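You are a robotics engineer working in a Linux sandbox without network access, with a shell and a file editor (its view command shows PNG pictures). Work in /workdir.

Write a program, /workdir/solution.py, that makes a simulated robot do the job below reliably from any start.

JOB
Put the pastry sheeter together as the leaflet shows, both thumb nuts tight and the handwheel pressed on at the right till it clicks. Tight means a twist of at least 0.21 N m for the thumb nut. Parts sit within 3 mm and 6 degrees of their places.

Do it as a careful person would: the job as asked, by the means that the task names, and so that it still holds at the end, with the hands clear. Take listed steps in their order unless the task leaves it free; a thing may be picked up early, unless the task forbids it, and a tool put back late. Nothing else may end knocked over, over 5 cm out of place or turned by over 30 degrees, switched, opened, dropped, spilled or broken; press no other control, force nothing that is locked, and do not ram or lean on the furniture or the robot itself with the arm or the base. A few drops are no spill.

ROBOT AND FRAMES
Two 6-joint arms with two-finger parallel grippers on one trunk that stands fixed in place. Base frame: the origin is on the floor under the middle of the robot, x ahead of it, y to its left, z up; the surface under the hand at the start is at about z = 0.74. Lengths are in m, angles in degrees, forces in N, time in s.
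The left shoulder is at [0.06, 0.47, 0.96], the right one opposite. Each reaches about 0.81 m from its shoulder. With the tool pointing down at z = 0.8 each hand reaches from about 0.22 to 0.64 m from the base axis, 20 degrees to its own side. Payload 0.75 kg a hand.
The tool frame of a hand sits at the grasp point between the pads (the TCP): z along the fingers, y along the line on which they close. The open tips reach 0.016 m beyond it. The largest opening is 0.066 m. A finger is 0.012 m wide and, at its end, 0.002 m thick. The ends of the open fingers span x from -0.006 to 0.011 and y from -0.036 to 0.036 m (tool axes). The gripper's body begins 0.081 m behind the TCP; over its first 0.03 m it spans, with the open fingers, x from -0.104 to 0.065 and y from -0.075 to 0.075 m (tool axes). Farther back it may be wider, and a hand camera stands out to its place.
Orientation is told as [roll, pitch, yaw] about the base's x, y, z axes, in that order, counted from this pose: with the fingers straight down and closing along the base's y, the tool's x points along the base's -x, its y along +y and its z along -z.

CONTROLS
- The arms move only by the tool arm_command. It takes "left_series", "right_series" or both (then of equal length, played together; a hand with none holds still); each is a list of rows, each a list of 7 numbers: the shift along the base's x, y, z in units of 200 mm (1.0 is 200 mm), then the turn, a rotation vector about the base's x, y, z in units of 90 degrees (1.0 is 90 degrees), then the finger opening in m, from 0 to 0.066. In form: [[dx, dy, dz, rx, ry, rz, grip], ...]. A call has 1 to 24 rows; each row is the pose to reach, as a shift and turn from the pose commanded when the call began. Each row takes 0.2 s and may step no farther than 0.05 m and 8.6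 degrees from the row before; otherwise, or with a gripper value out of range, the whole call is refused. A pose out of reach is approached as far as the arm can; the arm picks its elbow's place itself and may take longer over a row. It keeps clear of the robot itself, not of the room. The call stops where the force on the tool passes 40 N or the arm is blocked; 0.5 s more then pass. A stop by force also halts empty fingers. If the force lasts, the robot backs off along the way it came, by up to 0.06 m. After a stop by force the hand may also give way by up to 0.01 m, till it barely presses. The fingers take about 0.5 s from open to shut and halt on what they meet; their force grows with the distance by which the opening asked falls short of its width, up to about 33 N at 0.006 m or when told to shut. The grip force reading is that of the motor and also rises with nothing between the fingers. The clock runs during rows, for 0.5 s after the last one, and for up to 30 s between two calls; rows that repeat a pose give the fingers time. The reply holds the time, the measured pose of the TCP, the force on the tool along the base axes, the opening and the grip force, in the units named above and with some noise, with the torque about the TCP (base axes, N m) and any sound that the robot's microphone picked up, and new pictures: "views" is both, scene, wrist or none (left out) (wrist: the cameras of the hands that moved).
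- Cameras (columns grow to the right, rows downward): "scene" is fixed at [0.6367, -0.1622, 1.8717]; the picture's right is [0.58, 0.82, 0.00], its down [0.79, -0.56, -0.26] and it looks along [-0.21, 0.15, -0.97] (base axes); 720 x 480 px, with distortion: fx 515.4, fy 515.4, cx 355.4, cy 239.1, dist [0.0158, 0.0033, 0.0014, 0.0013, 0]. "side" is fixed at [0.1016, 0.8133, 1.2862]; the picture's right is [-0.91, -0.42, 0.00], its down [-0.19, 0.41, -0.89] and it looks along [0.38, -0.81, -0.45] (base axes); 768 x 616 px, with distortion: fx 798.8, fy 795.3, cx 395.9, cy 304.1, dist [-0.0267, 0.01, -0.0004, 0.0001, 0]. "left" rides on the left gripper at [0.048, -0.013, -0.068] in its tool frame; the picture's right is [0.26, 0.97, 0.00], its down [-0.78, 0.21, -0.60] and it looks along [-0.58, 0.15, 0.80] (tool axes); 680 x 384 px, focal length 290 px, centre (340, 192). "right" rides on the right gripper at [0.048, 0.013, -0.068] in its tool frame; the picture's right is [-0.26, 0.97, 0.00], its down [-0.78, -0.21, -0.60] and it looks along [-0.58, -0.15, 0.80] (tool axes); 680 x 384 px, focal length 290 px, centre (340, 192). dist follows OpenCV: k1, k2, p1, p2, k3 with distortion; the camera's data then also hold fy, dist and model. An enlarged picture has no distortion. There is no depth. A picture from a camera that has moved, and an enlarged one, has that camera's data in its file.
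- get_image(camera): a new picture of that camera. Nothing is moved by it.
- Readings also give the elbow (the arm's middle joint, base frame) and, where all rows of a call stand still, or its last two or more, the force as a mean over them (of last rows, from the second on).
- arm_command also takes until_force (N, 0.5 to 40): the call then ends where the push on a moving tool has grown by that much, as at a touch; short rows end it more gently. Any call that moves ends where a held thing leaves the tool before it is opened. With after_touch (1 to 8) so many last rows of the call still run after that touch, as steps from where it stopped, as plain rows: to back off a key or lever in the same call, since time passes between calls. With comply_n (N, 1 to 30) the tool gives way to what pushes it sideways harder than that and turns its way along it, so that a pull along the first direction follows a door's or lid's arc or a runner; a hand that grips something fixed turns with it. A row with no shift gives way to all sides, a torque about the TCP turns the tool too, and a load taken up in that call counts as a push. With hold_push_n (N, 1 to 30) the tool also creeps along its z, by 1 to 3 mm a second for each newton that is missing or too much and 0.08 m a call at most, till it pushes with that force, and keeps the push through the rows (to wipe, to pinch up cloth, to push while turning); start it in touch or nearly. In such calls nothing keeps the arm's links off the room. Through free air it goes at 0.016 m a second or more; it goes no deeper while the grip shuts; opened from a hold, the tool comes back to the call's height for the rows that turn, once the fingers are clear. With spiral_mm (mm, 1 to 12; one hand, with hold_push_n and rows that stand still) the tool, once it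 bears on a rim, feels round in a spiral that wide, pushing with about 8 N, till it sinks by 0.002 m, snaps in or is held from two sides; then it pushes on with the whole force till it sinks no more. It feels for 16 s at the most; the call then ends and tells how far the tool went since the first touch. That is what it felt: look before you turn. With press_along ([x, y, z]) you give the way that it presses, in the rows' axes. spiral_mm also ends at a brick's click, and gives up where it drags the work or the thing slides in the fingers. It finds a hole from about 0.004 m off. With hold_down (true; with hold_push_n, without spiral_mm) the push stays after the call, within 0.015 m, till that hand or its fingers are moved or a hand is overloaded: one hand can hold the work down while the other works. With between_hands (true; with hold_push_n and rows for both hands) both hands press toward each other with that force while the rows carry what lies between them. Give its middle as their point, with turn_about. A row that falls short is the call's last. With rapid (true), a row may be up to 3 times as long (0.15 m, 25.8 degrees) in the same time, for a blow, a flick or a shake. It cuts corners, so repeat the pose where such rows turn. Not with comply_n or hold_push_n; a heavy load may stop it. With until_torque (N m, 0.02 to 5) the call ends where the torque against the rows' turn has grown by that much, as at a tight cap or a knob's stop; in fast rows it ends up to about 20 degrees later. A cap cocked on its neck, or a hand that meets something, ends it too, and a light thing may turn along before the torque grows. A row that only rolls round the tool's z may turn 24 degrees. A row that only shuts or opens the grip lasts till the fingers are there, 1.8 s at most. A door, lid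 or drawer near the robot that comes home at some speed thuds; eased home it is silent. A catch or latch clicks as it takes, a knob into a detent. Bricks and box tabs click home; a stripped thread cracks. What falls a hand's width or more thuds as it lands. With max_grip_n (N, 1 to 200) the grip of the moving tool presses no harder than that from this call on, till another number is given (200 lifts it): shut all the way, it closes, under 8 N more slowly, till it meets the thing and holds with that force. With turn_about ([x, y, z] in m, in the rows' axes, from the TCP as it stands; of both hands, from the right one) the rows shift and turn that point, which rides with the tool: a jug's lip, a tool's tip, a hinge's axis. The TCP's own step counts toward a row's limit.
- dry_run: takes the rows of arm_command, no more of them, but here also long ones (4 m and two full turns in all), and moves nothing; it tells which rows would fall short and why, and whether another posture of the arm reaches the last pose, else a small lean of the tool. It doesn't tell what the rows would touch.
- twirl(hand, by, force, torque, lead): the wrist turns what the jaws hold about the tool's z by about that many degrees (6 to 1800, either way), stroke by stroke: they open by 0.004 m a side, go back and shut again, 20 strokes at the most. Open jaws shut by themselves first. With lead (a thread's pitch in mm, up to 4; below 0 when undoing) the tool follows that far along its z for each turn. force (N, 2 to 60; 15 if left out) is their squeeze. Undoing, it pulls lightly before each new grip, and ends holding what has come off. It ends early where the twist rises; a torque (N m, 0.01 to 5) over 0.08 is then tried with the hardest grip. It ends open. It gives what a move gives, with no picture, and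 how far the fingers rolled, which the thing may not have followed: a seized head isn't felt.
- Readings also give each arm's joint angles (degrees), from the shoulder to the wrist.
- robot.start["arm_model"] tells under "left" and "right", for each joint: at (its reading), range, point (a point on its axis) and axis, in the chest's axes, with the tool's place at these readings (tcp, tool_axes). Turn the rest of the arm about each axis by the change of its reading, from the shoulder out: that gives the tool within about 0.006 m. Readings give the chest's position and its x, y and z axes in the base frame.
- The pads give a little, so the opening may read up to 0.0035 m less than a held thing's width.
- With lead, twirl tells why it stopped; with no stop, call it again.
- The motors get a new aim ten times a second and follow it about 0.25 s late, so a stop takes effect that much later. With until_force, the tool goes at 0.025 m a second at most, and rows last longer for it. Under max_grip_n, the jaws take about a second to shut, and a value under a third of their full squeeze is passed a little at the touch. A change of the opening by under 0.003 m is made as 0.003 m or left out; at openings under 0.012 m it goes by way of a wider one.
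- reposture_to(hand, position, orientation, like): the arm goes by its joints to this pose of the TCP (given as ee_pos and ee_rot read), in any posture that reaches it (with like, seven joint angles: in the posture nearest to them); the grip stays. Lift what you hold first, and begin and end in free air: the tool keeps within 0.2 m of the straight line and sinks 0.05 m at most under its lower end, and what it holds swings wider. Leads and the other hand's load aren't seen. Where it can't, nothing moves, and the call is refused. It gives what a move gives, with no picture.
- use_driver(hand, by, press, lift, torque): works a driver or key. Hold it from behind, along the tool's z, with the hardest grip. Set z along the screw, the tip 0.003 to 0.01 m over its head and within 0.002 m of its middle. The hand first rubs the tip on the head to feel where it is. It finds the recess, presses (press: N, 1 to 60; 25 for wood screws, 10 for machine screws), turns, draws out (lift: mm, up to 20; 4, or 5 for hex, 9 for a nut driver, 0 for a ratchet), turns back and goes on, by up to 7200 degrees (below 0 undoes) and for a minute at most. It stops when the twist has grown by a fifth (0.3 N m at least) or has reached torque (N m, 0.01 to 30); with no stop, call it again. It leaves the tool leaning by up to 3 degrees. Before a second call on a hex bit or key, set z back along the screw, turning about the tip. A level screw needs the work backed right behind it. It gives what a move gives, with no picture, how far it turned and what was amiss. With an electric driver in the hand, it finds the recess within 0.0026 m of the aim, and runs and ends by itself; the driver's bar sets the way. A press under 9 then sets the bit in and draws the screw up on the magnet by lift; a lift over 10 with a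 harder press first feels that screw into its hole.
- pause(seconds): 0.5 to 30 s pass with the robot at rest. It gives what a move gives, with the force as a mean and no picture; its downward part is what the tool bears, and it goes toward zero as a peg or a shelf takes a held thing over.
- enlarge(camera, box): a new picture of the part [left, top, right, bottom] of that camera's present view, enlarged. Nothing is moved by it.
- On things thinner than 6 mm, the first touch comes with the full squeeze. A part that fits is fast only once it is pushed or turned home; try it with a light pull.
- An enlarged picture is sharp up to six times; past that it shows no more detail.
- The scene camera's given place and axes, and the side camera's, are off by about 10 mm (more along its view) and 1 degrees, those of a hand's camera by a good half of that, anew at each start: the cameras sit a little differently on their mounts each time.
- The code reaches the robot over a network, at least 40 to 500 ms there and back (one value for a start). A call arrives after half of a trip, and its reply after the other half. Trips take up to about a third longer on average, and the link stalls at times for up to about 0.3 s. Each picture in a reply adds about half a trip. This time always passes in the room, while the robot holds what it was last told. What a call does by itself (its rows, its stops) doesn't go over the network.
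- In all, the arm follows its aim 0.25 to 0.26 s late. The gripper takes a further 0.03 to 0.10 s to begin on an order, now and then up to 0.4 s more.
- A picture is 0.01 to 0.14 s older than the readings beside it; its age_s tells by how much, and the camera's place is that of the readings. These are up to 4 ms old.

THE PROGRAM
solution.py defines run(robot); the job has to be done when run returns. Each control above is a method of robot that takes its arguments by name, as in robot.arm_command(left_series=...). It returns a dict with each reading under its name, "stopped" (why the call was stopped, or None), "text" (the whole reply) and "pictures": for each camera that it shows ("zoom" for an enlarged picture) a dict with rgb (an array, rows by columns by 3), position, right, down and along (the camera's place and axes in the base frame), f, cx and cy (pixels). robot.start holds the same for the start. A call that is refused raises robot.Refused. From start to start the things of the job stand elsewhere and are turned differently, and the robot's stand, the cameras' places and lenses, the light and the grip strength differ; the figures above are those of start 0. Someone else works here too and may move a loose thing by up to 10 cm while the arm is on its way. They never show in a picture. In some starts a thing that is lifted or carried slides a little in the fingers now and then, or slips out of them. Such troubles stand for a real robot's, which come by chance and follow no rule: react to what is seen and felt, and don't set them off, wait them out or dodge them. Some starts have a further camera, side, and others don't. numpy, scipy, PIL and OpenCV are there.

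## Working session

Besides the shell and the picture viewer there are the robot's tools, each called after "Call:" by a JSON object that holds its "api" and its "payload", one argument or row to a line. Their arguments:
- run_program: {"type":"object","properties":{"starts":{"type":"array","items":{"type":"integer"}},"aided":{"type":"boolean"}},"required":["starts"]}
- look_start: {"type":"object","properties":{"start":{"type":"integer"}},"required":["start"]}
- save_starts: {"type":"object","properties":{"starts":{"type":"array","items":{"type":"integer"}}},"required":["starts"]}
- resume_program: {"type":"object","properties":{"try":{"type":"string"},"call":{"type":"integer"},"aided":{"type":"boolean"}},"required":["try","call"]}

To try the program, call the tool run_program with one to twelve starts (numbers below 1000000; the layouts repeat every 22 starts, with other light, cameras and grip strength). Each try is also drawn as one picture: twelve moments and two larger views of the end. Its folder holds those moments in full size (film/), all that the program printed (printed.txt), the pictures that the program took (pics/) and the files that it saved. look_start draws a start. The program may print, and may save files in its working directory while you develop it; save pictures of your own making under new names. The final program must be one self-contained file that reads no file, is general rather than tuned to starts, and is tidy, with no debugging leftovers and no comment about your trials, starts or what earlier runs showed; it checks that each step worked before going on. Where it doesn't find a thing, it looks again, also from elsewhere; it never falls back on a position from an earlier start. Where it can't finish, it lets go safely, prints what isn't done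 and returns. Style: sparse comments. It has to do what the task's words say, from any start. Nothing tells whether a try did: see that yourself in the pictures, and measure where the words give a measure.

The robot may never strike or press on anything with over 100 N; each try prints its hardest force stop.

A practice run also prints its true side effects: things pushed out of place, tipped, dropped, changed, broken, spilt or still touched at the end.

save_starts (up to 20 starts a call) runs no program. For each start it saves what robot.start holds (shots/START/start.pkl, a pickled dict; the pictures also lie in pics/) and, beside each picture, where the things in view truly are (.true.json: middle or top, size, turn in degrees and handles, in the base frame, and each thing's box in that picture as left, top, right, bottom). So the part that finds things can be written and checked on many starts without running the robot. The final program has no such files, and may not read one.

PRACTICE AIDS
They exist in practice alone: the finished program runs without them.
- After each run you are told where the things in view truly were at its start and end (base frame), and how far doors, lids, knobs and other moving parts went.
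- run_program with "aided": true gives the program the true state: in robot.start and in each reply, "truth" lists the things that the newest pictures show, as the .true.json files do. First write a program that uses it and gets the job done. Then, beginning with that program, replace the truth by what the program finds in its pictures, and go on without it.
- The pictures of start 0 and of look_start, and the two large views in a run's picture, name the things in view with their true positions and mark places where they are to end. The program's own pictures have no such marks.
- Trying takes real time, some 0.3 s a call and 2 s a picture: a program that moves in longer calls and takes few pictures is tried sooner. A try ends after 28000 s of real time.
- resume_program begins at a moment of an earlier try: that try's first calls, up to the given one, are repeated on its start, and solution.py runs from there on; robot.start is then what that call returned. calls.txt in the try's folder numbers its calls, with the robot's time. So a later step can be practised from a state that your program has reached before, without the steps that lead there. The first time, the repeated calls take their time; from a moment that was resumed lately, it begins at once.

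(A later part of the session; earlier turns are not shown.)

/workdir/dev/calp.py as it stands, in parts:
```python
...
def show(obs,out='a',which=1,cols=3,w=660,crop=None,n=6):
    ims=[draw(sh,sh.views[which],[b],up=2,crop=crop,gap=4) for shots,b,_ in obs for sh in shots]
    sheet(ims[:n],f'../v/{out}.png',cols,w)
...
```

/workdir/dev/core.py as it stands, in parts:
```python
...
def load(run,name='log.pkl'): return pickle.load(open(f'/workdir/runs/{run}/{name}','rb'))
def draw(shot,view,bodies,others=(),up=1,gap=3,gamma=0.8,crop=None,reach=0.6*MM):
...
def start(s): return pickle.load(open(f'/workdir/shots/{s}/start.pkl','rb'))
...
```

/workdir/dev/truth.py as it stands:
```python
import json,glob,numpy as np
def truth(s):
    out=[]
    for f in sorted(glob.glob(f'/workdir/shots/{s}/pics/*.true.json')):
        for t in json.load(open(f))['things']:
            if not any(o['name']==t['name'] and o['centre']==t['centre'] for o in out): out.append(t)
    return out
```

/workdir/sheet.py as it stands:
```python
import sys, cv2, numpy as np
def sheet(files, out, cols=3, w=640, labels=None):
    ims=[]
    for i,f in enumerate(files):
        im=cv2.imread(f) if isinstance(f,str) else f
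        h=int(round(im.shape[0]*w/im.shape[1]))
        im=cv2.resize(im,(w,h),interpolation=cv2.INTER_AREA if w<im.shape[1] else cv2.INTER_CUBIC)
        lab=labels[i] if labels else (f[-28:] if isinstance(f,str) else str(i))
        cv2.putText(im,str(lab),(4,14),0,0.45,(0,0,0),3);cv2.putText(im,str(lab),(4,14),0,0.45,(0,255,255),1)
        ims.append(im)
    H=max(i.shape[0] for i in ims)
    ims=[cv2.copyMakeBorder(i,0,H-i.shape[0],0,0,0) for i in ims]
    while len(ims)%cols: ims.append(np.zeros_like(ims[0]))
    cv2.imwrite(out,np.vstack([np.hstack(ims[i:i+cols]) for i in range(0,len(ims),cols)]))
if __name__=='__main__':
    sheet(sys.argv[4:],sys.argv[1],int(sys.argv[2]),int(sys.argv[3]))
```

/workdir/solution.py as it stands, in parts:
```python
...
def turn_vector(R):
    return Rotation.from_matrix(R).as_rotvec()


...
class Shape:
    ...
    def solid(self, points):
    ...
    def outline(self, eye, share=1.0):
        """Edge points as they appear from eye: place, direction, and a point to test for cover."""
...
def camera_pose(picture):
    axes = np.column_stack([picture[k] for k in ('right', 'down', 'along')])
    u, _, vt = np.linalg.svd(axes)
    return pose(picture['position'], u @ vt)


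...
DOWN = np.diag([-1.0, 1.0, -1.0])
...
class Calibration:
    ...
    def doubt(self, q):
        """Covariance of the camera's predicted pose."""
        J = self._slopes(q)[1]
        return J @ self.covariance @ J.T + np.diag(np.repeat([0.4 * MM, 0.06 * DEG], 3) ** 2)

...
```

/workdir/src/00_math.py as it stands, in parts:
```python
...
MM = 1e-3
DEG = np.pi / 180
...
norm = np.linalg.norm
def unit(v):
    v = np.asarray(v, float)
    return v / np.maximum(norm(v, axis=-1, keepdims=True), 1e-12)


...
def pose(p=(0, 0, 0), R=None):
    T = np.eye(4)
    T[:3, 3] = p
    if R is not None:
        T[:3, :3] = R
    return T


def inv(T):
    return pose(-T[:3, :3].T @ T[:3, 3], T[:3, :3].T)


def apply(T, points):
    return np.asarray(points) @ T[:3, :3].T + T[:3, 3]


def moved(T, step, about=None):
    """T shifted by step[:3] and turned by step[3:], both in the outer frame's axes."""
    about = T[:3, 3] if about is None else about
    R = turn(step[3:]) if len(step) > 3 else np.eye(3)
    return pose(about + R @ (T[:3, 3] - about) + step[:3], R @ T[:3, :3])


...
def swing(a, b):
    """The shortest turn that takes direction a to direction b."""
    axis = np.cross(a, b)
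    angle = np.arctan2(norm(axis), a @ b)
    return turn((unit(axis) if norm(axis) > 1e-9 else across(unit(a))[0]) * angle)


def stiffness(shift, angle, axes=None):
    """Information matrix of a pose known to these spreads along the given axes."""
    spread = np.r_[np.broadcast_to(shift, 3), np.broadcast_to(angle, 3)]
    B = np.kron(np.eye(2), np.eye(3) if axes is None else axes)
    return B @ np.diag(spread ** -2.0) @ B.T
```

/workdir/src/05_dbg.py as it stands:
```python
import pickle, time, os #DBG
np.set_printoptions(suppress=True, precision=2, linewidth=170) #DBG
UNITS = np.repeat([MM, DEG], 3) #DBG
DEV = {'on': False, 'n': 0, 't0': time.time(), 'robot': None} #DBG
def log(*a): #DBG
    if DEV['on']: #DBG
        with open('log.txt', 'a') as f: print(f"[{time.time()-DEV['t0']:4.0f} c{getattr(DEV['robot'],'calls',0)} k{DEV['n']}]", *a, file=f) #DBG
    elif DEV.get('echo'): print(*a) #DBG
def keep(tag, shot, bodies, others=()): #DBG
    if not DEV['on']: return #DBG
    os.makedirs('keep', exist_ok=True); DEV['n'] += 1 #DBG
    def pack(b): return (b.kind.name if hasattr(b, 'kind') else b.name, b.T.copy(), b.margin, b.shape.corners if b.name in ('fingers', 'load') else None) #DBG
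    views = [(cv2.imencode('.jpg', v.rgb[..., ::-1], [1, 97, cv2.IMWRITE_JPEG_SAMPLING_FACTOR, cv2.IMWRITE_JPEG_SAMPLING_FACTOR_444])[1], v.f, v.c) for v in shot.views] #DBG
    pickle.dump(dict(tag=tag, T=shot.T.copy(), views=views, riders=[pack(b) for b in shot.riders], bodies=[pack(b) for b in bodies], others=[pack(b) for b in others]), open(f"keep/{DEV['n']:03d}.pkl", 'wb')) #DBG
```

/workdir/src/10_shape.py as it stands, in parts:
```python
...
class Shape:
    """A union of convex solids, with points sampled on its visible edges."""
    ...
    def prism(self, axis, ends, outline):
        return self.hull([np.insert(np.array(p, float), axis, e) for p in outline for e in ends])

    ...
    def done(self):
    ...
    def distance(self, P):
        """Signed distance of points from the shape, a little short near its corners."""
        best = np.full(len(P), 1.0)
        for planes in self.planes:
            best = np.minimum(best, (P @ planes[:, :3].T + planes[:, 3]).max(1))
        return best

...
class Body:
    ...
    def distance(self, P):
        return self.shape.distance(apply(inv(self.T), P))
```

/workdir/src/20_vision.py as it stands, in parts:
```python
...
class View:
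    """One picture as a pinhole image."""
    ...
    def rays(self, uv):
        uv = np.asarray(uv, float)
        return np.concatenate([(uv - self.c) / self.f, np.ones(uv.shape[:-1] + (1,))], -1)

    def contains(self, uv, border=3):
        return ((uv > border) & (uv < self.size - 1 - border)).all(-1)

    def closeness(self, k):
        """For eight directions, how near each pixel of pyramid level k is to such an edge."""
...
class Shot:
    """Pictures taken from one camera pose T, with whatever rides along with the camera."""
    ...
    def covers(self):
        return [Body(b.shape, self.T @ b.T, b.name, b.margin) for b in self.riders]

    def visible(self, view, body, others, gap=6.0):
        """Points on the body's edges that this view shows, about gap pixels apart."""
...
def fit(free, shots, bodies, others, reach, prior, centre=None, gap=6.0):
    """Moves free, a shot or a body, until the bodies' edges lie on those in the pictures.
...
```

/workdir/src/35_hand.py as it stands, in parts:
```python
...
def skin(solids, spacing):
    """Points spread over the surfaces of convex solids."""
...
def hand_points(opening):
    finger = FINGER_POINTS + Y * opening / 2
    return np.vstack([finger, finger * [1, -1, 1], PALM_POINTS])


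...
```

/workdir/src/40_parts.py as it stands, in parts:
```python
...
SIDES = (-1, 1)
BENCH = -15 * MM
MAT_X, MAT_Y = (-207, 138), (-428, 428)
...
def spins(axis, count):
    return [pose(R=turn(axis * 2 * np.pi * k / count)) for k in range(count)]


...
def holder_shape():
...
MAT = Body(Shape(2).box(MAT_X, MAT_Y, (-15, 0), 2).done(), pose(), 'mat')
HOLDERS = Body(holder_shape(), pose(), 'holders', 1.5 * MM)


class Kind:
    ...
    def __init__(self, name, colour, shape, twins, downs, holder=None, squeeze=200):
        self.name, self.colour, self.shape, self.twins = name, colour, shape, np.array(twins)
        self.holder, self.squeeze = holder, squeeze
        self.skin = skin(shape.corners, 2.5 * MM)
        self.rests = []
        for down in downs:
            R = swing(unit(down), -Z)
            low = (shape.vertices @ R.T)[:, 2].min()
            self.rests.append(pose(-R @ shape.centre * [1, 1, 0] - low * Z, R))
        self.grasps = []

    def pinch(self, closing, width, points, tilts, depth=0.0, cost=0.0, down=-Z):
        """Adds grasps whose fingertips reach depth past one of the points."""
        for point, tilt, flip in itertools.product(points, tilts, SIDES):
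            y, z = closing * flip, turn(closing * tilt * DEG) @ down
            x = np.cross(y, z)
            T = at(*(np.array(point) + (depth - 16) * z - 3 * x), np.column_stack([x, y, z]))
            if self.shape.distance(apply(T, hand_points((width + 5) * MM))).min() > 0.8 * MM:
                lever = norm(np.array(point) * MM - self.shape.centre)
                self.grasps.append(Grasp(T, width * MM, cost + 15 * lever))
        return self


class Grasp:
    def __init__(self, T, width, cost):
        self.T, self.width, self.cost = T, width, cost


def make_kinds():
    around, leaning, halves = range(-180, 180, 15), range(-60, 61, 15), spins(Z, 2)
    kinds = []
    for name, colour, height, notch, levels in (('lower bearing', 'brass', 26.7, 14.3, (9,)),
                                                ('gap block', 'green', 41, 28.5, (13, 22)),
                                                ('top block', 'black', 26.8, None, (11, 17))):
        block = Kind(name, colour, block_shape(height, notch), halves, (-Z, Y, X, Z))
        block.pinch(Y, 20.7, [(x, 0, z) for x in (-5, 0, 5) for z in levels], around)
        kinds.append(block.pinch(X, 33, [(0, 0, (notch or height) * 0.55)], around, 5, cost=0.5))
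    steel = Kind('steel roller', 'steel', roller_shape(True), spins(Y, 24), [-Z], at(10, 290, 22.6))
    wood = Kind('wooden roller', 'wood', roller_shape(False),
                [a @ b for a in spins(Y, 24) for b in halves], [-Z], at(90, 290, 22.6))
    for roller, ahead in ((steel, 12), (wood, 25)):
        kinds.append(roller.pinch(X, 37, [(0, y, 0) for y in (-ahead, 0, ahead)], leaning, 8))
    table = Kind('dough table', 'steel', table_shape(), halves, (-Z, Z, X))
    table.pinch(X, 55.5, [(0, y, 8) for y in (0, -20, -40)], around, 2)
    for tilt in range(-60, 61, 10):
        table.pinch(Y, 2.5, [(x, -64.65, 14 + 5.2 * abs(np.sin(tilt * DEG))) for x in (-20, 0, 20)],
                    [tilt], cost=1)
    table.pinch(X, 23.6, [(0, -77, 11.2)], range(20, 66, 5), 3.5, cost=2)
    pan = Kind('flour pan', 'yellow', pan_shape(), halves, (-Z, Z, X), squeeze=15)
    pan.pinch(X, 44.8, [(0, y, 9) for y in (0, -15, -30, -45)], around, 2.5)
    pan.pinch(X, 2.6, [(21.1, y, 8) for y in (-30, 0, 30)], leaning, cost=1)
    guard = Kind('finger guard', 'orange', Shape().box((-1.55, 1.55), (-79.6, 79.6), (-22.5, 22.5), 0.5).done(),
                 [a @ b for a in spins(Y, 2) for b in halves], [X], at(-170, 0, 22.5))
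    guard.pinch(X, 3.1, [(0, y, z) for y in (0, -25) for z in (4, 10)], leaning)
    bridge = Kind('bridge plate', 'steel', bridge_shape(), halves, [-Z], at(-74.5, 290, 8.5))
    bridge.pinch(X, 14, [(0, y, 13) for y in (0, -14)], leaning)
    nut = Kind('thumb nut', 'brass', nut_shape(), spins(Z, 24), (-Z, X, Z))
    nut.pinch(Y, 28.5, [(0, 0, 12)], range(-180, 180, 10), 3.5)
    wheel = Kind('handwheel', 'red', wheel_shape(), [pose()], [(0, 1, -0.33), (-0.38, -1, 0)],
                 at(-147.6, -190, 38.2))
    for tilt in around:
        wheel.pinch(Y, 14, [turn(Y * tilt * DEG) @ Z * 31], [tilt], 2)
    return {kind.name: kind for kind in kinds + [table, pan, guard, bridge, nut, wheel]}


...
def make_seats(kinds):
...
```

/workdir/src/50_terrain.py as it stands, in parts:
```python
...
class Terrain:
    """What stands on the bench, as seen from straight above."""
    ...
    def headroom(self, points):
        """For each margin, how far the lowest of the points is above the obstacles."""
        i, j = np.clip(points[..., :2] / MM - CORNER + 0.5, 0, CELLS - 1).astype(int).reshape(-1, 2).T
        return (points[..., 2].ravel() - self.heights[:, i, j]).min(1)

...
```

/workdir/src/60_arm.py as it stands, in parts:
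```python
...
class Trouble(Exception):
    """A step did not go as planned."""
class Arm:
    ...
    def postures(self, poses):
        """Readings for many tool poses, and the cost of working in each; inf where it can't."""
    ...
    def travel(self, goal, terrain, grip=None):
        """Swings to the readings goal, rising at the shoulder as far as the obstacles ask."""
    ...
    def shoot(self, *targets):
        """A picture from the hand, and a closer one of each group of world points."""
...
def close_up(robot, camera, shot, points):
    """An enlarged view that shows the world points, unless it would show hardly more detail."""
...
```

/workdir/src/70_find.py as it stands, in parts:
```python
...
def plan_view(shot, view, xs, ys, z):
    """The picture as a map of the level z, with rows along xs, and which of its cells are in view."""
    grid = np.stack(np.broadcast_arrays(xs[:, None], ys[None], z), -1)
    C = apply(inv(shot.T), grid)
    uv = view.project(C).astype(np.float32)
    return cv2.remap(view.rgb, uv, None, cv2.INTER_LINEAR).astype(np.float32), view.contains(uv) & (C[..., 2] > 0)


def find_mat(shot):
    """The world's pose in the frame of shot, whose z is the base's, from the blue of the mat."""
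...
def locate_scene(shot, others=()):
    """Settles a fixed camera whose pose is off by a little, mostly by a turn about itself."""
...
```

View /workdir/v/a.png

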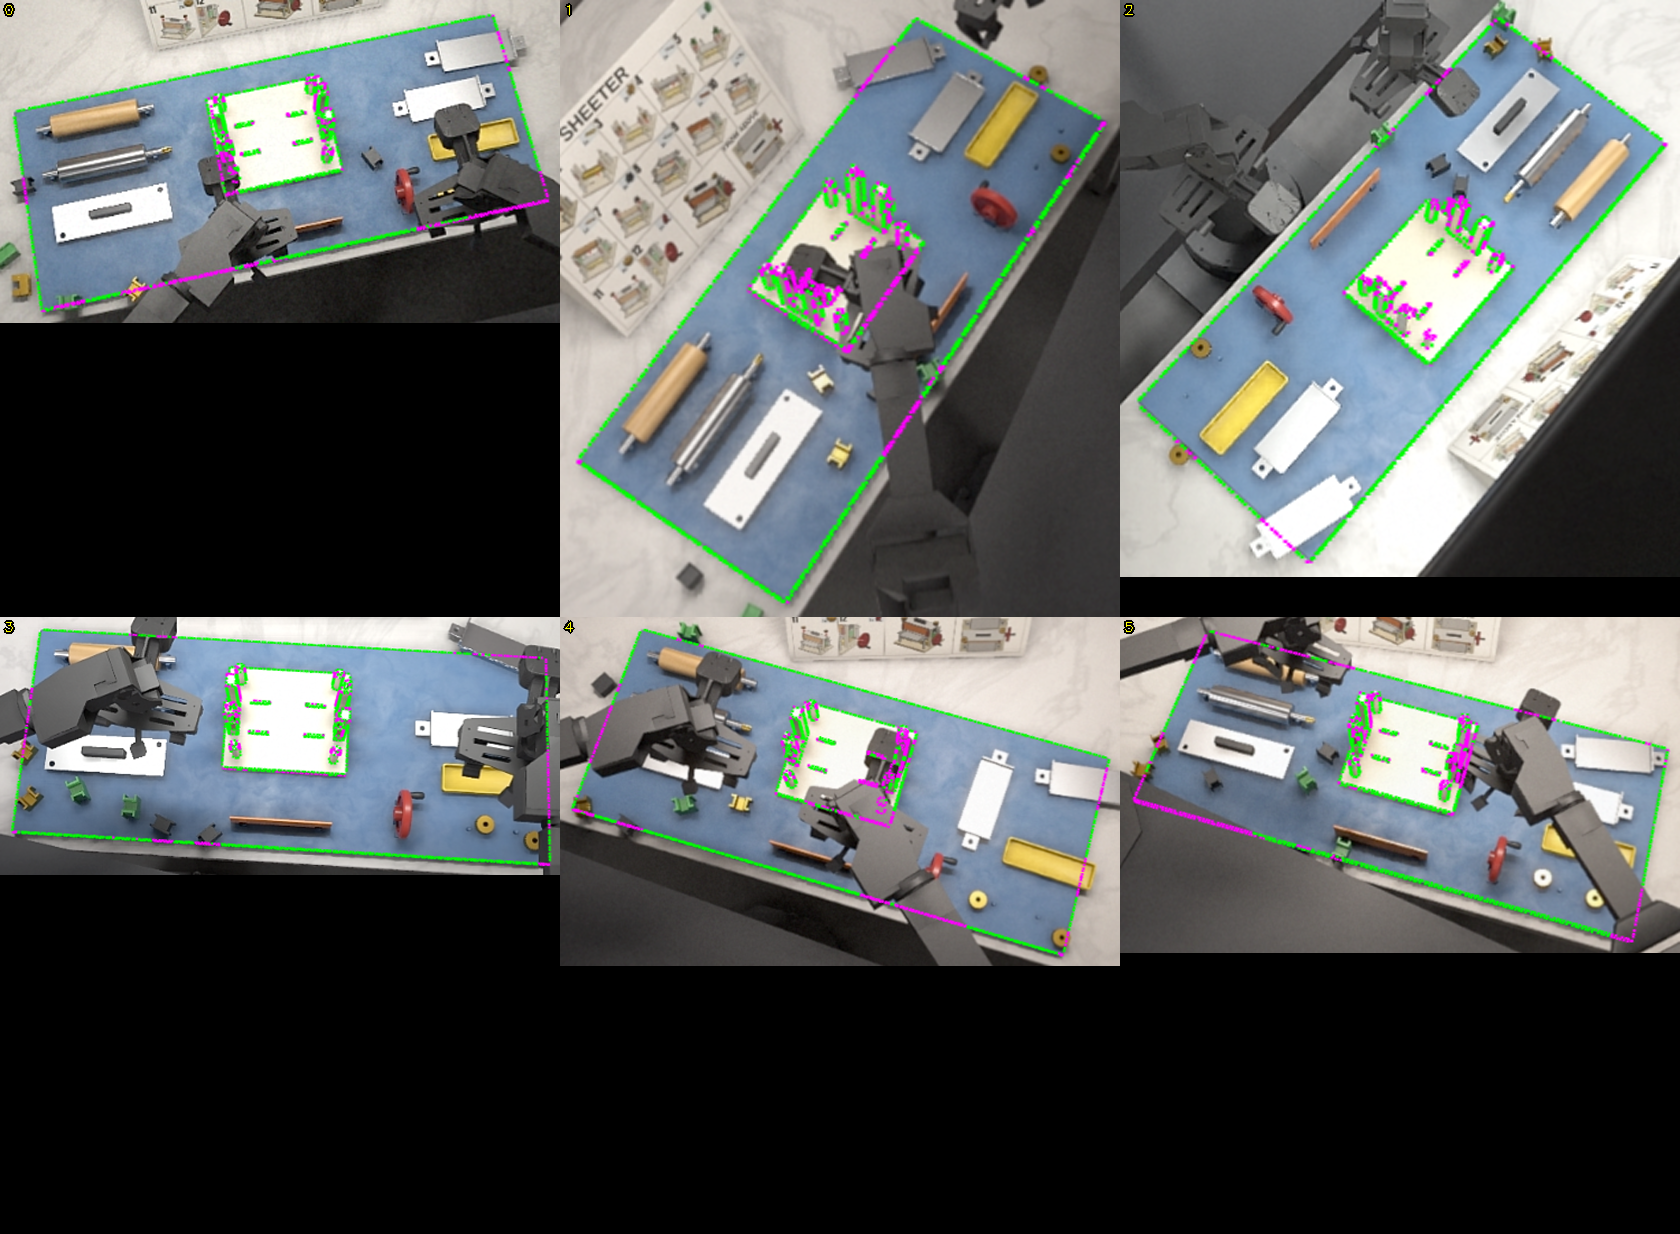

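```bash
cd /workdir && python3 - <<'EOF'
p='/workdir/src/40_parts.py'; s=open(p).read()
s=s.replace("""HOLDERS = Body(holder_shape(), pose(), 'holders', 1.5 * MM)
""","""HOLDERS = Body(holder_shape(), pose(), 'holders', 1.5 * MM)
LEAFLET = Body(Shape().prism(1, (-340, 260), [(168, -15), (340, -15), (340, 225), (262, 225)]).done(), pose(), 'leaflet')
""")
s=s.replace("'lower bearing', 'brass'","'lower bearing', 'warm'").replace("'wooden roller', 'wood'","'wooden roller', 'warm'").replace("'flour pan', 'yellow'","'flour pan', 'warm'").replace("'finger guard', 'orange'","'finger guard', 'warm'").replace("'thumb nut', 'brass'","'thumb nut', 'warm'").replace("'handwheel', 'red'","'handwheel', 'warm'")
s=s.replace("""        self.rests = []
        for down in downs:
            R = swing(unit(down), -Z)
            low = (shape.vertices @ R.T)[:, 2].min()
            self.rests.append(pose(-R @ shape.centre * [1, 1, 0] - low * Z, R))
        self.grasps = []
""","""        self.small = shape.radius < 0.035
        self.rests = []
        for down in downs:
            R = swing(unit(down), -Z)
            low = (shape.vertices @ R.T)[:, 2].min()
            self.rests.append(pose(-R @ shape.centre * [1, 1, 0] - low * Z, R))
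        self.grasps = []

    def likeness(self, A, B):
        \"\"\"The twin of pose A that is turned least from B, and that angle.\"\"\"
        twins = A @ self.twins
        cosines = (np.einsum('nij,ij->n', twins[:, :3, :3], B[:3, :3]) - 1) / 2
        return twins[cosines.argmax()], np.arccos(min(cosines.max(), 1))

    def headings(self, rest, count):
        \"\"\"The rest turned about the vertical in count steps, without those that look the same.\"\"\"
        poses = []
        for spin in spins(Z, count):
            if not poses or self.likeness(spin @ rest, poses[0])[1] > np.pi / count:
                poses.append(spin @ rest)
            else:
                break
        return poses
""")
s=s.replace("""class Grasp:
""","""class Part(Body):
    def __init__(self, kind, T):
        super().__init__(kind.shape, T, kind.name)
        self.kind, self.seat = kind, None


class Grasp:
""")
s=s.replace("""            if self.shape.distance(apply(T, hand_points((width + 5) * MM))).min() > 0.8 * MM:
""","""            points = hand_points((width + 5) * MM)
            if self.shape.distance(apply(T, np.vstack([points, points[::2] - 0.012 * Z]))).min() > 0.8 * MM:
""").replace("def pinch(self, closing, width, points, tilts","def pinch(self, closing, width, places, tilts").replace("itertools.product(points, tilts, SIDES)","itertools.product(places, tilts, SIDES)").replace("depth past one of the points","depth past one of the places")
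open(p,'w').write(s)
EOF
cat >> src/70_find.py <<'EOF'
def beyond_mat(point):
    """How far a point lies outside the mat, and the way out over that edge."""
    gaps = np.r_[MAT_X[0] * MM - point[0], point[0] - MAT_X[1] * MM, MAT_Y[0] * MM - point[1], point[1] - MAT_Y[1] * MM]
    return gaps.max(), (-X, X, -Y, Y)[gaps.argmax()]


def settle(kind, T):
    """A part that lies level with the mat, let down on to the bench or tipped over the mat's edge."""
    centre, corners = apply(T, kind.shape.centre), apply(T, kind.shape.vertices)
    gap, out = beyond_mat(centre)
    feet = (corners[corners[:, 2] < 1.5 * MM] - centre) @ out + gap
    if gap <= 0:
        return T
    if feet.min() > -2 * MM or feet.max() < 18 * MM:
        return moved(T, BENCH * Z)
    tip = np.cross(Z, out) * np.arcsin(-BENCH / feet.max())
    return moved(T, np.r_[0, 0, 0, tip], (centre - gap * out) * [1, 1, 0])


def resting(part, shift, angle):
    """What is known of the pose of a part that lies somewhere about here."""
    on_edge = -6 * MM < beyond_mat(part.centre)[0] < part.shape.radius
    rise, lean = (6 * MM, 10 * DEG) if on_edge else (1.0 * MM, 1.0 * DEG)
    return stiffness([shift, shift, rise], [lean, lean, angle])


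def colours(rgb, white):
    """Which pixels could belong to the mat, and which to parts of each colour."""
    r, g, b = np.moveaxis((rgb.astype(np.float32) + 6) / (white + 6), -1, 0)
    warmth, value = np.log(r / b), np.maximum(np.maximum(r, g), b)
    green = g > 1.12 * np.maximum(r, b)
    mat = (warmth < -0.24) & ~green
    grey = ~mat & ~green & (warmth < 0.25)
    return {'mat': mat, 'green': green, 'warm': ~mat & ~green & ~grey, 'steel': grey,
            'black': grey & (value < 0.55), 'glare': rgb.min(-1) > 225}


def whiteness(shot):
    """The colour of the bench and the sheeter's pale frame in this shot."""
    image, seen = plan_view(shot, shot.views[0], np.arange(-0.22, 0.3, 0.005), np.arange(-0.6, 0.6, 0.005), BENCH)
    pixels = image[seen]
    if len(pixels) < 50:
        return np.full(3, 200.0)
    grey = pixels[np.ptp(pixels, axis=1) < 0.22 * pixels.max(1) + 1]
    if len(grey) < 50:
        return np.full(3, 200.0)
    return np.maximum(np.median(grey[grey.min(1) >= np.percentile(grey.min(1), 70)], axis=0), 110)


def silhouette(size, project, bodies):
    mask = np.zeros(size, np.uint8)
    for body in bodies:
        for corners in body.shape.corners:
            uv = np.clip(project(apply(body.T, corners)), -3000, 3000)
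            cv2.fillConvexPoly(mask, cv2.convexHull(np.round(uv).astype(np.int32)), 1)
    return mask


def tint(shot, part, others):
    """The share of the part's outline in the shot that has its colour, less that of a rim around it."""
    back = inv(shot.T)
    centre = apply(back, part.centre)
    view = max(shot.views, key=lambda v: v.f * v.contains(v.project(centre)))
    step = max(int(0.5 * MM * view.f / max(centre[2], 0.02)), 1)
    rgb = cv2.blur(view.rgb, (3, 3))[::step, ::step]

    def mask(bodies):
        return silhouette(rgb.shape[:2], lambda P: view.project(apply(back, P)) / step, bodies)

    front = [b for b in list(others) + shot.covers() if b is not part and norm(b.centre - part.centre) < 0.3
             and apply(back, apply(b.T, b.shape.vertices))[:, 2].min() > 0]
    own, free = mask([part]), mask(front) == 0
    width = 2 * max(int(3 * MM * view.f / max(centre[2], 0.02) / step), 2) + 1
    rim = cv2.dilate(own, np.ones((width, width), np.uint8)) > cv2.dilate(own, np.ones((3, 3), np.uint8))
    classes = colours(rgb, whiteness(shot))
    like = classes[part.kind.colour]
    inside = (like | classes['glare'] & (part.kind.colour != 'black'))[(own > 0) & free]
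    around = like[rim & free] if part.kind.colour != 'steel' else np.zeros(1)
    return (inside.sum() + 2) / (len(inside) + 4) - around.sum() / (len(around) + 4)


def guesses(shot, kind, place, radius, count):
    """Ways in which a part may lie within radius of place, those that best match the edges first."""
    back, found = inv(shot.T), []
    centre = apply(back, place)
    view = max(shot.views, key=lambda v: v.f * v.contains(v.project(centre)))
    one = Shot(shot.T, [view], shot.riders)
    grain = max(1.0 * MM if kind.small else 1.8 * MM, radius / 50)
    k = int(np.clip(np.round(np.log2(grain * view.f / max(centre[2], 0.02))), 0, 4))
    span = int(np.clip(radius * view.f / max(centre[2], 0.02) / 2 ** k, 2, 70))
    maps = np.pad(view.closeness(k), ((0, 0), (span, span), (span, span)), constant_values=0.15)
    windows = np.lib.stride_tricks.sliding_window_view(maps, (2 * span + 1,) * 2, (1, 2))
    for rest in kind.rests:
        for heading in kind.headings(rest, 24 if kind.small else 72):
            T = settle(kind, pose(place * [1, 1, 0]) @ heading)
            P, t = one.visible(view, Body(kind.shape, T), (), 2 ** k * (2.5 if kind.small else 4))
            if len(P) < 12:
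                continue
            uv = view.project(apply(back, P))
            tangent = view.project(apply(back, P + 1e-4 * t)) - uv
            b = np.round(np.arctan2(-tangent[:, 0], tangent[:, 1]) * 8 / np.pi).astype(int) % 8
            u, v = (uv / 2 ** k + 1.5).astype(int).T
            _, top, _, peak = cv2.minMaxLoc(windows[b, v, u].mean(0))
            middle = apply(T, kind.shape.centre)
            ray = shot.T[:3, :3] @ view.rays(view.project(apply(back, middle)) + (np.array(peak) - span) * 2 ** k)
            spot = shot.T[:3, 3] + ray * (middle[2] - shot.T[2, 3]) / min(ray[2], -0.05)
            found.append(((top - 0.2) * len(P) ** 0.3, settle(kind, pose(spot * [1, 1, 0]) @ heading)))
    chosen = []
    for _, T in sorted(found, key=lambda f: -f[0]):
        if len(chosen) < count and all(norm(T[:3, 3] - other[:3, 3]) > 5 * MM
                                       or kind.likeness(T, other)[1] > 17 * DEG for other in chosen):
            chosen.append(T)
    return chosen


def identify(shot, kind, place, radius, others):
    """The best explanation of the shot by a part of this kind near place, and a merit from 0 to 1."""
    best = 0, None
    for T in guesses(shot, kind, place, radius, 8 if kind.small else 4):
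        part = Part(kind, T)
        near = [b for b in others if norm(b.centre - part.centre) < b.shape.radius + 0.2]
        located = fit(part, [shot], [part], near, 2.5 * MM, resting(part, 4 * MM, 8 * DEG), gap=4)
        if located.score > best[0] and not clashes(part, near):
            merit = located.score * np.clip(0.2 + 1.2 * tint(shot, part, near), 0, 1)
            best = max(best, (merit, part), key=lambda b: b[0])
    return best


def clashes(part, others):
    points = apply(part.T, part.kind.skin[::3])
    return any((other.distance(points) < -1 * MM).mean() > 0.04 for other in others
               if other is not part and other is not HOLDERS
               and norm(other.centre - part.centre) < other.shape.radius + part.shape.radius)


def patches(shot, kind, known):
    """Places where the shot shows the kind's colour and nothing known, the likeliest first."""
    cell, level = 2 * MM, 8 * MM
    xs, ys = np.arange(-0.24, 0.28, cell), np.arange(-0.68, 0.68, cell)
    image, seen = plan_view(shot, shot.views[0], xs, ys, level)
    eye = shot.T[:3, 3]

    def project(P):
        P = eye + (P - eye) * (level - eye[2]) / np.minimum(P[:, 2:] - eye[2], -0.01)
        return (P[:, 1::-1] - [ys[0], xs[0]]) / cell

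    hidden = cv2.dilate(silhouette(seen.shape, project, known + shot.covers()), np.ones((3, 3), np.uint8))
    on_mat = cv2.erode(silhouette(seen.shape, project, [MAT]), np.ones((7, 7), np.uint8)) > 0
    classes = colours(image, whiteness(shot))
    like = {'steel': classes['steel'] & on_mat, 'warm': classes['warm'] | classes['glare'] & on_mat}
    like = (like.get(kind.colour, classes[kind.colour]) & seen & (hidden == 0)).astype(np.float32)
    if kind.small:
        response = cv2.blur(like, (11, 11)) - 1.3 * cv2.blur(like, (35, 35))
    else:
        response = cv2.GaussianBlur(like, (0, 0), 11) - 0.3 * cv2.blur(like, (101, 101))
    response[xs < -0.228] = 0
    while True:
        _, top, _, (j, i) = cv2.minMaxLoc(response)
        if top < 0.15:
            return
        yield np.array([xs[i], ys[j], level]), top
        cv2.circle(response, (j, i), 12 if kind.small else 28, 0, -1)


EOF
cat > dev/t_col.py <<'EOF'
from core import *
KINDS=make_kinds(); TS=pickle.load(open('scene_T.pkl','rb')); ims=[]
PAL={'mat':(120,60,0),'steel':(150,150,150),'black':(0,0,0),'warm':(0,140,255),'green':(0,255,0),'glare':(255,255,255)}
for s in (23,24,25,28,35,38,33,26):
    p=start(s)['pictures']['scene']; sh=Shot(TS[s],[View(p)])
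    im,seen=plan_view(sh,sh.views[0],np.arange(0.2,-0.24,-0.003),np.arange(0.6,-0.6,-0.003),0.008)
    w=whiteness(sh); c=colours(im,w); o=np.zeros(im.shape,np.uint8)
    for k,v in PAL.items(): o[c[k]]=v
    ims+= [im[...,::-1].astype(np.uint8),o]; print(s,w)
sheet(ims,'../v/a.png',4,400)
EOF
cd dev && OMP_NUM_THREADS=1 python3 t_col.py
```

```text
23 [226. 220. 209.]
24 [214. 225. 236.]
25 [201. 192. 183.]
28 [254. 252. 235.]
35 [232. 235. 234.]
38 [237. 227. 215.]
33 [252. 251. 243.]
26 [254. 252. 249.]
```

View /workdir/v/a.png

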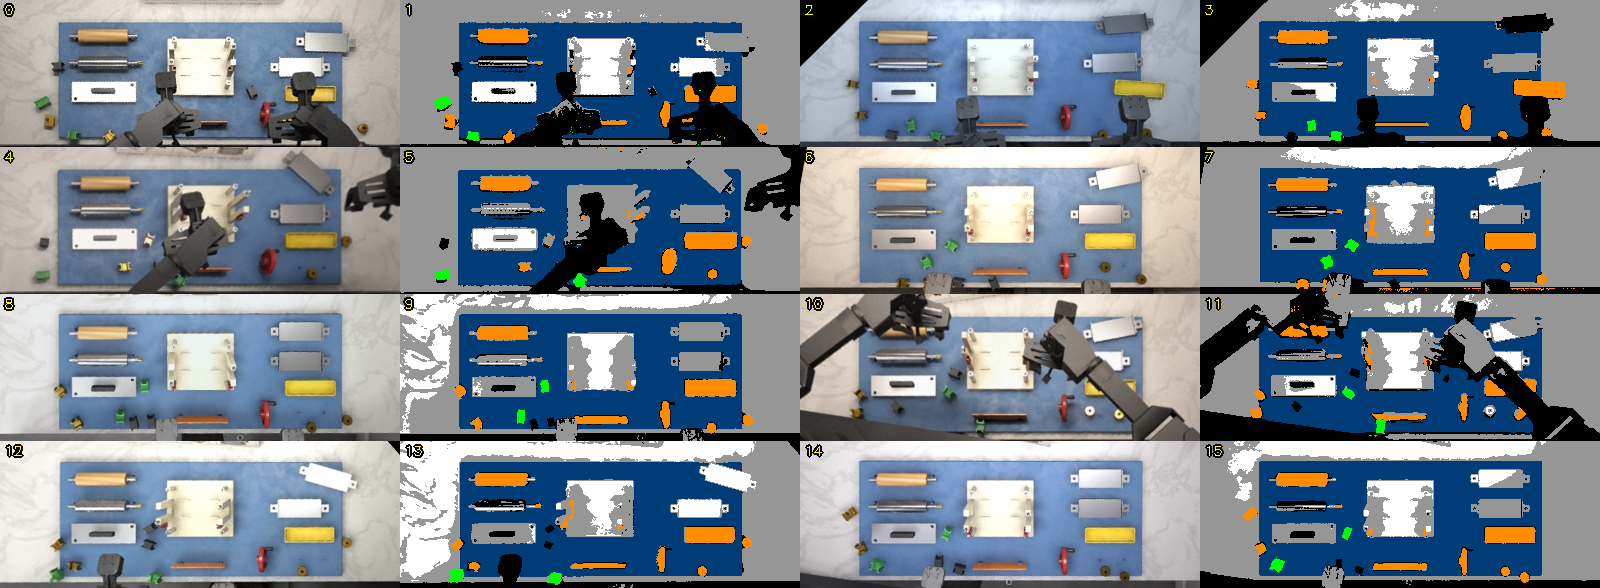

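```bash
cd /workdir && python3 - <<'EOF'
p='/workdir/src/70_find.py'; s=open(p).read()
s=s.replace("""'black': grey & (value < 0.55), 'glare': rgb.min(-1) > 225}""","""'black': grey & (value < 0.6), 'glare': grey & (value > 0.7)}""")
s=s.replace("""(like | classes['glare'] & (part.kind.colour != 'black'))""","""(like | classes['glare'] & (part.kind.colour == 'warm' and beyond_mat(part.centre)[0] < 0))""")
open(p,'w').write(s)
EOF
cat > src/80_cell.py <<'EOF'
# ---------------------------------------------------------------- the workplace

class Workplace:
    """The two arms and what is known of the things on the bench."""

    def __init__(self, robot):
        self.robot, self.kinds, self.parts = robot, make_kinds(), []
        self.seats = make_seats(self.kinds)
        self.scene = self.arms = None

    def set_up(self):
        for name in ('scene', 'side', 'left', 'right'):
            picture = self.robot.start['pictures'].get(name)
            world = picture and find_mat(Shot(camera_pose(picture), [View(picture)]))
            if world is not None:
                break
        else:
            raise Trouble('the mat is not in sight')
        self.scene = inv(world) @ camera_pose(self.robot.start['pictures']['scene'])
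        self.arms = [Arm(self.robot, side, inv(world)) for side in ('left', 'right')]
        for arm in self.arms:
            self.calibrate(arm)
            self.park(arm)

    def fixtures(self):
        return [FRAME, HOLDERS] + [p for p in self.parts if p.seat]

    def bodies(self, *without):
        return [b for b in [FRAME, HOLDERS] + self.parts if b not in without]

    def terrain(self, *without):
        return Terrain(self.bodies(*without) + [MAT, LEAFLET])

    def park(self, arm):
        if not arm.parked:
            arm.travel(arm.PARKED, self.terrain())

    def take_turn(self, arm):
        for other in self.arms:
            if other is not arm:
                self.park(other)

    def viewpoints(self, arm, target, distances, floor, count=1500):
        """Readings at which the hand's camera looks at target past the fingers, well above the level floor."""
        rng = np.random.default_rng(len(arm.model.sightings))
        sight = Rotation.from_euler('zyz', rng.uniform([-180, 0, -180], [180, 58, 180], (count, 3)), True).as_matrix()
        seen_at = np.column_stack([rng.uniform(-0.35, 0.35, count), rng.uniform(-0.38, -0.22, count), np.ones(count)])
        cameras = np.tile(np.eye(4), (count, 1, 1))
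        cameras[:, :3, :3] = sight @ DOWN @ Rotation.from_rotvec(np.cross(unit(seen_at), Z)).as_matrix()
        cameras[:, :3, 3] = target + sight[:, :, 2] * rng.uniform(*distances, (count, 1))
        tools = cameras @ inv(arm.model.mount)
        arm.fix = np.eye(4)
        q, cost = arm.postures(tools)
        terrain, found = self.terrain(), []
        for i in np.argsort(cost)[:min(np.isfinite(cost).sum(), 120)]:
            points = arm.outline(tools[i], WIDE)[::4]
            if points[:, 2].min() > floor and terrain.headroom(points)[-1] > 0.025:
                found.append((q[i], cost[i], cameras[i]))
        return found

    def calibrate(self, arm):
        """Looks at the sheeter's frame from many postures, each time from the least known."""
        landmarks, middle = [FRAME, MAT], 0.07 * Z
        corners = np.array(list(itertools.product((-0.1, 0.1), (-0.11, 0.11), (0, 0.15))))
        for _ in range(14):
            known = len(arm.model.sightings)
            if known >= 7:
                return
            views = self.viewpoints(arm, middle, (0.24, 0.42), 0.24 if known < 2 else 0.19)
            if not views:
                break
            if known < 2:
                views.sort(key=lambda v: v[1] + norm(v[0] - arm.q))
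                q = next(v[0] for v in views if norm(v[0] - arm.q) > 0.3)
            else:
                q = max(views, key=lambda v: np.linalg.slogdet(arm.model.doubt(v[0]))[1] - 0.3 * v[1])[0]
            self.take_turn(arm)
            arm.travel(q, self.terrain())
            arm.sight(arm.shoot(*[corners] * (known > 1)), landmarks, [FRAME], fresh=known < 4)
        if len(arm.model.sightings) < 4:
            raise Trouble(f'the {arm.side} hand does not see the sheeter')

    def missing(self, kind):
        return sum(s.kind is kind for s in self.seats) - sum(p.kind is kind for p in self.parts)

    def overview(self):
        """A shot of the whole bench from the fixed camera, with the arms out of the way."""
        self.take_turn(None)
        shot = Shot(self.scene, [View(self.robot.get_image(camera='scene')['pictures']['scene'])])
        locate_scene(shot, self.bodies())
        shot.views += close_up(self.robot, 'scene', shot, apply(FRAME.T, FRAME.shape.vertices))
        located = fit(shot, [shot], [FRAME, MAT], self.bodies(), 3 * MM, stiffness(0.02, 1 * DEG))
        log(f'overview {located.score:.2f}') #DBG
        keep('overview', shot, [FRAME, MAT], self.bodies()) #DBG
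        self.scene = shot.T
        return shot

    def examine(self, shot, camera, kinds, place, radius, without=None):
        """Takes a closer picture of a place and names the part there, or returns None."""
        extent = max(kind.shape.radius for kind in kinds) + radius
        box = place + np.array(list(itertools.product((-extent, extent), (-extent, extent), (-0.015, 0.03))))
        closer = Shot(shot.T, shot.views[:1] + close_up(self.robot, camera, shot, box), shot.riders)
        found = [identify(closer, kind, place, radius, self.bodies(without)) for kind in kinds]
        merit, part = max(found, key=lambda f: f[0])
        keep('examine', closer, [part] if part else [], self.bodies(without)) #DBG
        log(f' examine {camera}', (place / MM).round(), [(k.name, round(float(f[0]), 2)) for k, f in zip(kinds, found)], part and tell(part.T)) #DBG
        return part if merit > 0.42 else None

    def hunt(self, shot, camera, kinds):
        """Adds the missing parts of these kinds that the shot shows."""
        for kind in sorted(kinds, key=lambda k: (k.holder is None, -k.shape.radius)):
            if self.missing(kind) and kind.holder is not None:
                part = Part(kind, kind.holder.copy())
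                if self.confirm(shot, part, 3 * MM) > 0.4:
                    self.parts.append(part)
            tried = []
            while self.missing(kind) and len(tried) < 5:
                places = (p for p, _ in patches(shot, kind, self.bodies())
                          if all(norm(p - t) > kind.shape.radius * 0.6 for t in tried))
                place = next(places, None)
                if place is None:
                    break
                tried.append(place)
                alike = [k for k in self.kinds.values() if self.missing(k) and k.small and k.colour == kind.colour]
                part = self.examine(shot, camera, alike if kind.small else [kind], place, 0.016 if kind.small else 0.05)
                if part:
                    self.parts.append(part)

    def confirm(self, shot, part, reach):
        """Fits a part that should be about where it was, and returns the merit of that."""
        others = self.bodies(part)
        located = fit(part, [shot], [part], others, reach, resting(part, reach, 4 * DEG), gap=4)
        merit = located.score * np.clip(0.2 + 1.2 * tint(shot, part, others), 0, 1)
        log(f' confirm {part.name} {located.score:.2f} {merit:.2f} n {located.count}', tell(part.T)) #DBG
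        keep('confirm', shot, [part], others) #DBG
        return merit


EOF
cat >> src/05_dbg.py <<'EOF'
def tell(T): return f"p={(T[:3,3]/MM).round(1)} r={(turn_vector(T[:3,:3])/DEG).round(1)}" #DBG
EOF
cat > dev/harness.py <<'EOF'
import traceback
class Rec:
    def __init__(self, robot):
        self.__dict__.update(r=robot, start=robot.start, Refused=robot.Refused, calls=0, last=robot.start)
    def __getattr__(self, name):
        f = getattr(self.r, name)
        def call(**k):
            self.calls += 1
            out = f(**k)
            if 'time' in out and 'left_ee_pos' in out: self.last = out
            if 'ound' in out.get('text', '') or out.get('stopped'):
                log('   !', name, out.get('stopped'), [l for l in out.get('text', '').split('\n') if 'ound' in l])
            return out
        return call
def harness(body):
    def run(robot):
        cv2.setNumThreads(1)
        robot = Rec(robot); DEV.update(on=True, robot=robot)
        try: body(robot)
        except Exception:
            log(traceback.format_exc()); print(traceback.format_exc()[-500:])
        log('END cpu', round(time.process_time()))
    return run
EOF
cat > dev/x_survey.py <<'EOF'
@harness
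def run(robot):
    w = Workplace(robot); log('kinds')
    w.set_up()
    for a in w.arms: log(a.side, 'x', a.model.x[:3]/MM, a.model.x[3:12]/DEG, a.model.x[12:15]/MM, a.model.x[15:]/DEG, 'band', a.band/DEG, 'sag', a.sag/DEG)
    w.hunt(w.overview(), 'scene', w.kinds.values())
    print('missing', [k.name for k in w.kinds.values() if w.missing(k)])
    pickle.dump(dict(parts=[(p.name,p.T) for p in w.parts], base=[a.model.base for a in w.arms]), open('found.pkl','wb'))
EOF
cat > dev/mk.sh <<'EOF'
#!/bin/bash
# mk.sh extra files... -> solution.py (dev build)
cd /workdir; (echo 'import os; os.environ.setdefault("OPENBLAS_NUM_THREADS","1")'; cat src/*.py dev/harness.py "$@") > solution.py; python3 -m py_compile solution.py
EOF
cat >> dev/core.py <<'EOF'
_K={}
def kinds():
    if not _K: _K.update(make_kinds())
    return _K
def unpack(e):
    name,T,margin,corners=e
    if corners is not None:
        s=Shape()
        for c in corners: s.solid(c/MM)
        return Body(s.done(),T,name,margin)
    if name in kinds(): return Part(kinds()[name],T)
    return {'frame':FRAME,'mat':MAT,'holders':HOLDERS,'leaflet':LEAFLET}[name]
def kept(run,n):
    d=pickle.load(open(glob.glob(f'/workdir/runs/{run}*/keep/{n:03d}.pkl')[0],'rb'))
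    vs=[View(dict(rgb=cv2.imdecode(j,1)[...,::-1].copy(),f=f,cx=c[0]+.5,cy=c[1]+.5)) for j,f,c in d['views']]
    return Shot(d['T'],vs,[unpack(e) for e in d['riders']]),[unpack(e) for e in d['bodies']],[unpack(e) for e in d['others']]
EOF
cat > dev/show.py <<'EOF'
# show.py cols width run:n[:view[:crop]] ...
from core import *
ims=[];lab=[]
for a in sys.argv[3:]:
    r=a.split(':'); sh,b,o=kept(r[0],int(r[1])); v=sh.views[int(r[2]) if len(r)>2 and r[2] else -1]
    ims.append(draw(sh,v,b,o+b,crop=int(r[3]) if len(r)>3 else None,gap=7,up=1.5)); lab.append(a)
sheet(ims,'/workdir/v/a.png',int(sys.argv[1]),int(sys.argv[2]),lab)
EOF
dev/mk.sh dev/x_survey.py && cat sheet.py
```

```text
import sys, cv2, numpy as np
def sheet(files, out, cols=3, w=640, labels=None):
    ims=[]
    for i,f in enumerate(files):
        im=cv2.imread(f) if isinstance(f,str) else f
        h=int(round(im.shape[0]*w/im.shape[1]))
        im=cv2.resize(im,(w,h),interpolation=cv2.INTER_AREA if w<im.shape[1] else cv2.INTER_CUBIC)
        lab=labels[i] if labels else (f[-28:] if isinstance(f,str) else str(i))
        cv2.putText(im,str(lab),(4,14),0,0.45,(0,0,0),3);cv2.putText(im,str(lab),(4,14),0,0.45,(0,255,255),1)
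        ims.append(im)
    H=max(i.shape[0] for i in ims)
    ims=[cv2.copyMakeBorder(i,0,H-i.shape[0],0,0,0) for i in ims]
    while len(ims)%cols: ims.append(np.zeros_like(ims[0]))
    cv2.imwrite(out,np.vstack([np.hstack(ims[i:i+cols]) for i in range(0,len(ims),cols)]))
if __name__=='__main__':
    sheet(sys.argv[4:],sys.argv[1],int(sys.argv[2]),int(sys.argv[3]))
```

Call:
{"api": "run_program", "payload": {
  "starts": [1]
}}

```text
start 1: the program ran to its end; ended at 127 s after 63 calls; force stops 0; side effects: none; picture: runs/013_start1/film.png
truly, at the start (base frame, m): flour pan middle [0.474, -0.285, 0.763], turned -90.0 degrees; lower bearing middle [0.397, 0.502, 0.75], turned -87.0 degrees; lower bearing middle [0.347, 0.318, 0.768], turned 44.0 degrees; gap block middle [0.348, 0.424, 0.775], turned 173.0 degrees; gap block middle [0.45, 0.521, 0.757], turned 28.0 degrees; top block middle [0.556, 0.472, 0.768], turned 5.0 degrees; top block middle [0.479, -0.109, 0.768], turned 115.0 degrees; steel roller middle [0.565, 0.326, 0.777], turned 0.0 degrees; wooden roller middle [0.645, 0.335, 0.777], turned 0.0 degrees; dough table middle [0.554, -0.255, 0.766], turned -90.0 degrees; dough table middle [0.629, -0.332, 0.766], turned 88.0 degrees; finger guard middle [0.385, 0.045, 0.777], turned -90.0 degrees; bridge plate middle [0.481, 0.335, 0.777], turned -90.0 degrees; thumb nut middle [0.393, -0.214, 0.764], turned -145.0 degrees; thumb nut middle [0.373, -0.45, 0.749], turned 147.0 degrees; handwheel middle [0.407, -0.153, 0.793], turned 0.0 degrees
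truly, at the end (base frame, m): flour pan middle [0.474, -0.285, 0.763], turned -90.0 degrees; lower bearing middle [0.397, 0.502, 0.75], turned -87.0 degrees; lower bearing middle [0.347, 0.318, 0.768], turned 44.0 degrees; gap block middle [0.348, 0.424, 0.775], turned 173.0 degrees; gap block middle [0.45, 0.521, 0.757], turned 28.0 degrees; top block middle [0.556, 0.472, 0.768], turned 5.0 degrees; top block middle [0.479, -0.109, 0.768], turned 115.0 degrees; steel roller middle [0.565, 0.326, 0.777], turned 0.0 degrees; wooden roller middle [0.645, 0.335, 0.777], turned 0.0 degrees; dough table middle [0.554, -0.255, 0.766], turned -90.0 degrees; dough table middle [0.629, -0.332, 0.766], turned 88.0 degrees; finger guard middle [0.385, 0.045, 0.777], turned -90.0 degrees; bridge plate middle [0.481, 0.335, 0.777], turned -90.0 degrees; thumb nut middle [0.393, -0.214, 0.764], turned -145.0 degrees; thumb nut middle [0.373, -0.45, 0.749], turned 147.0 degrees; handwheel middle [0.407, -0.153, 0.793], turned 0.0 degrees
missing ['lower bearing']
```

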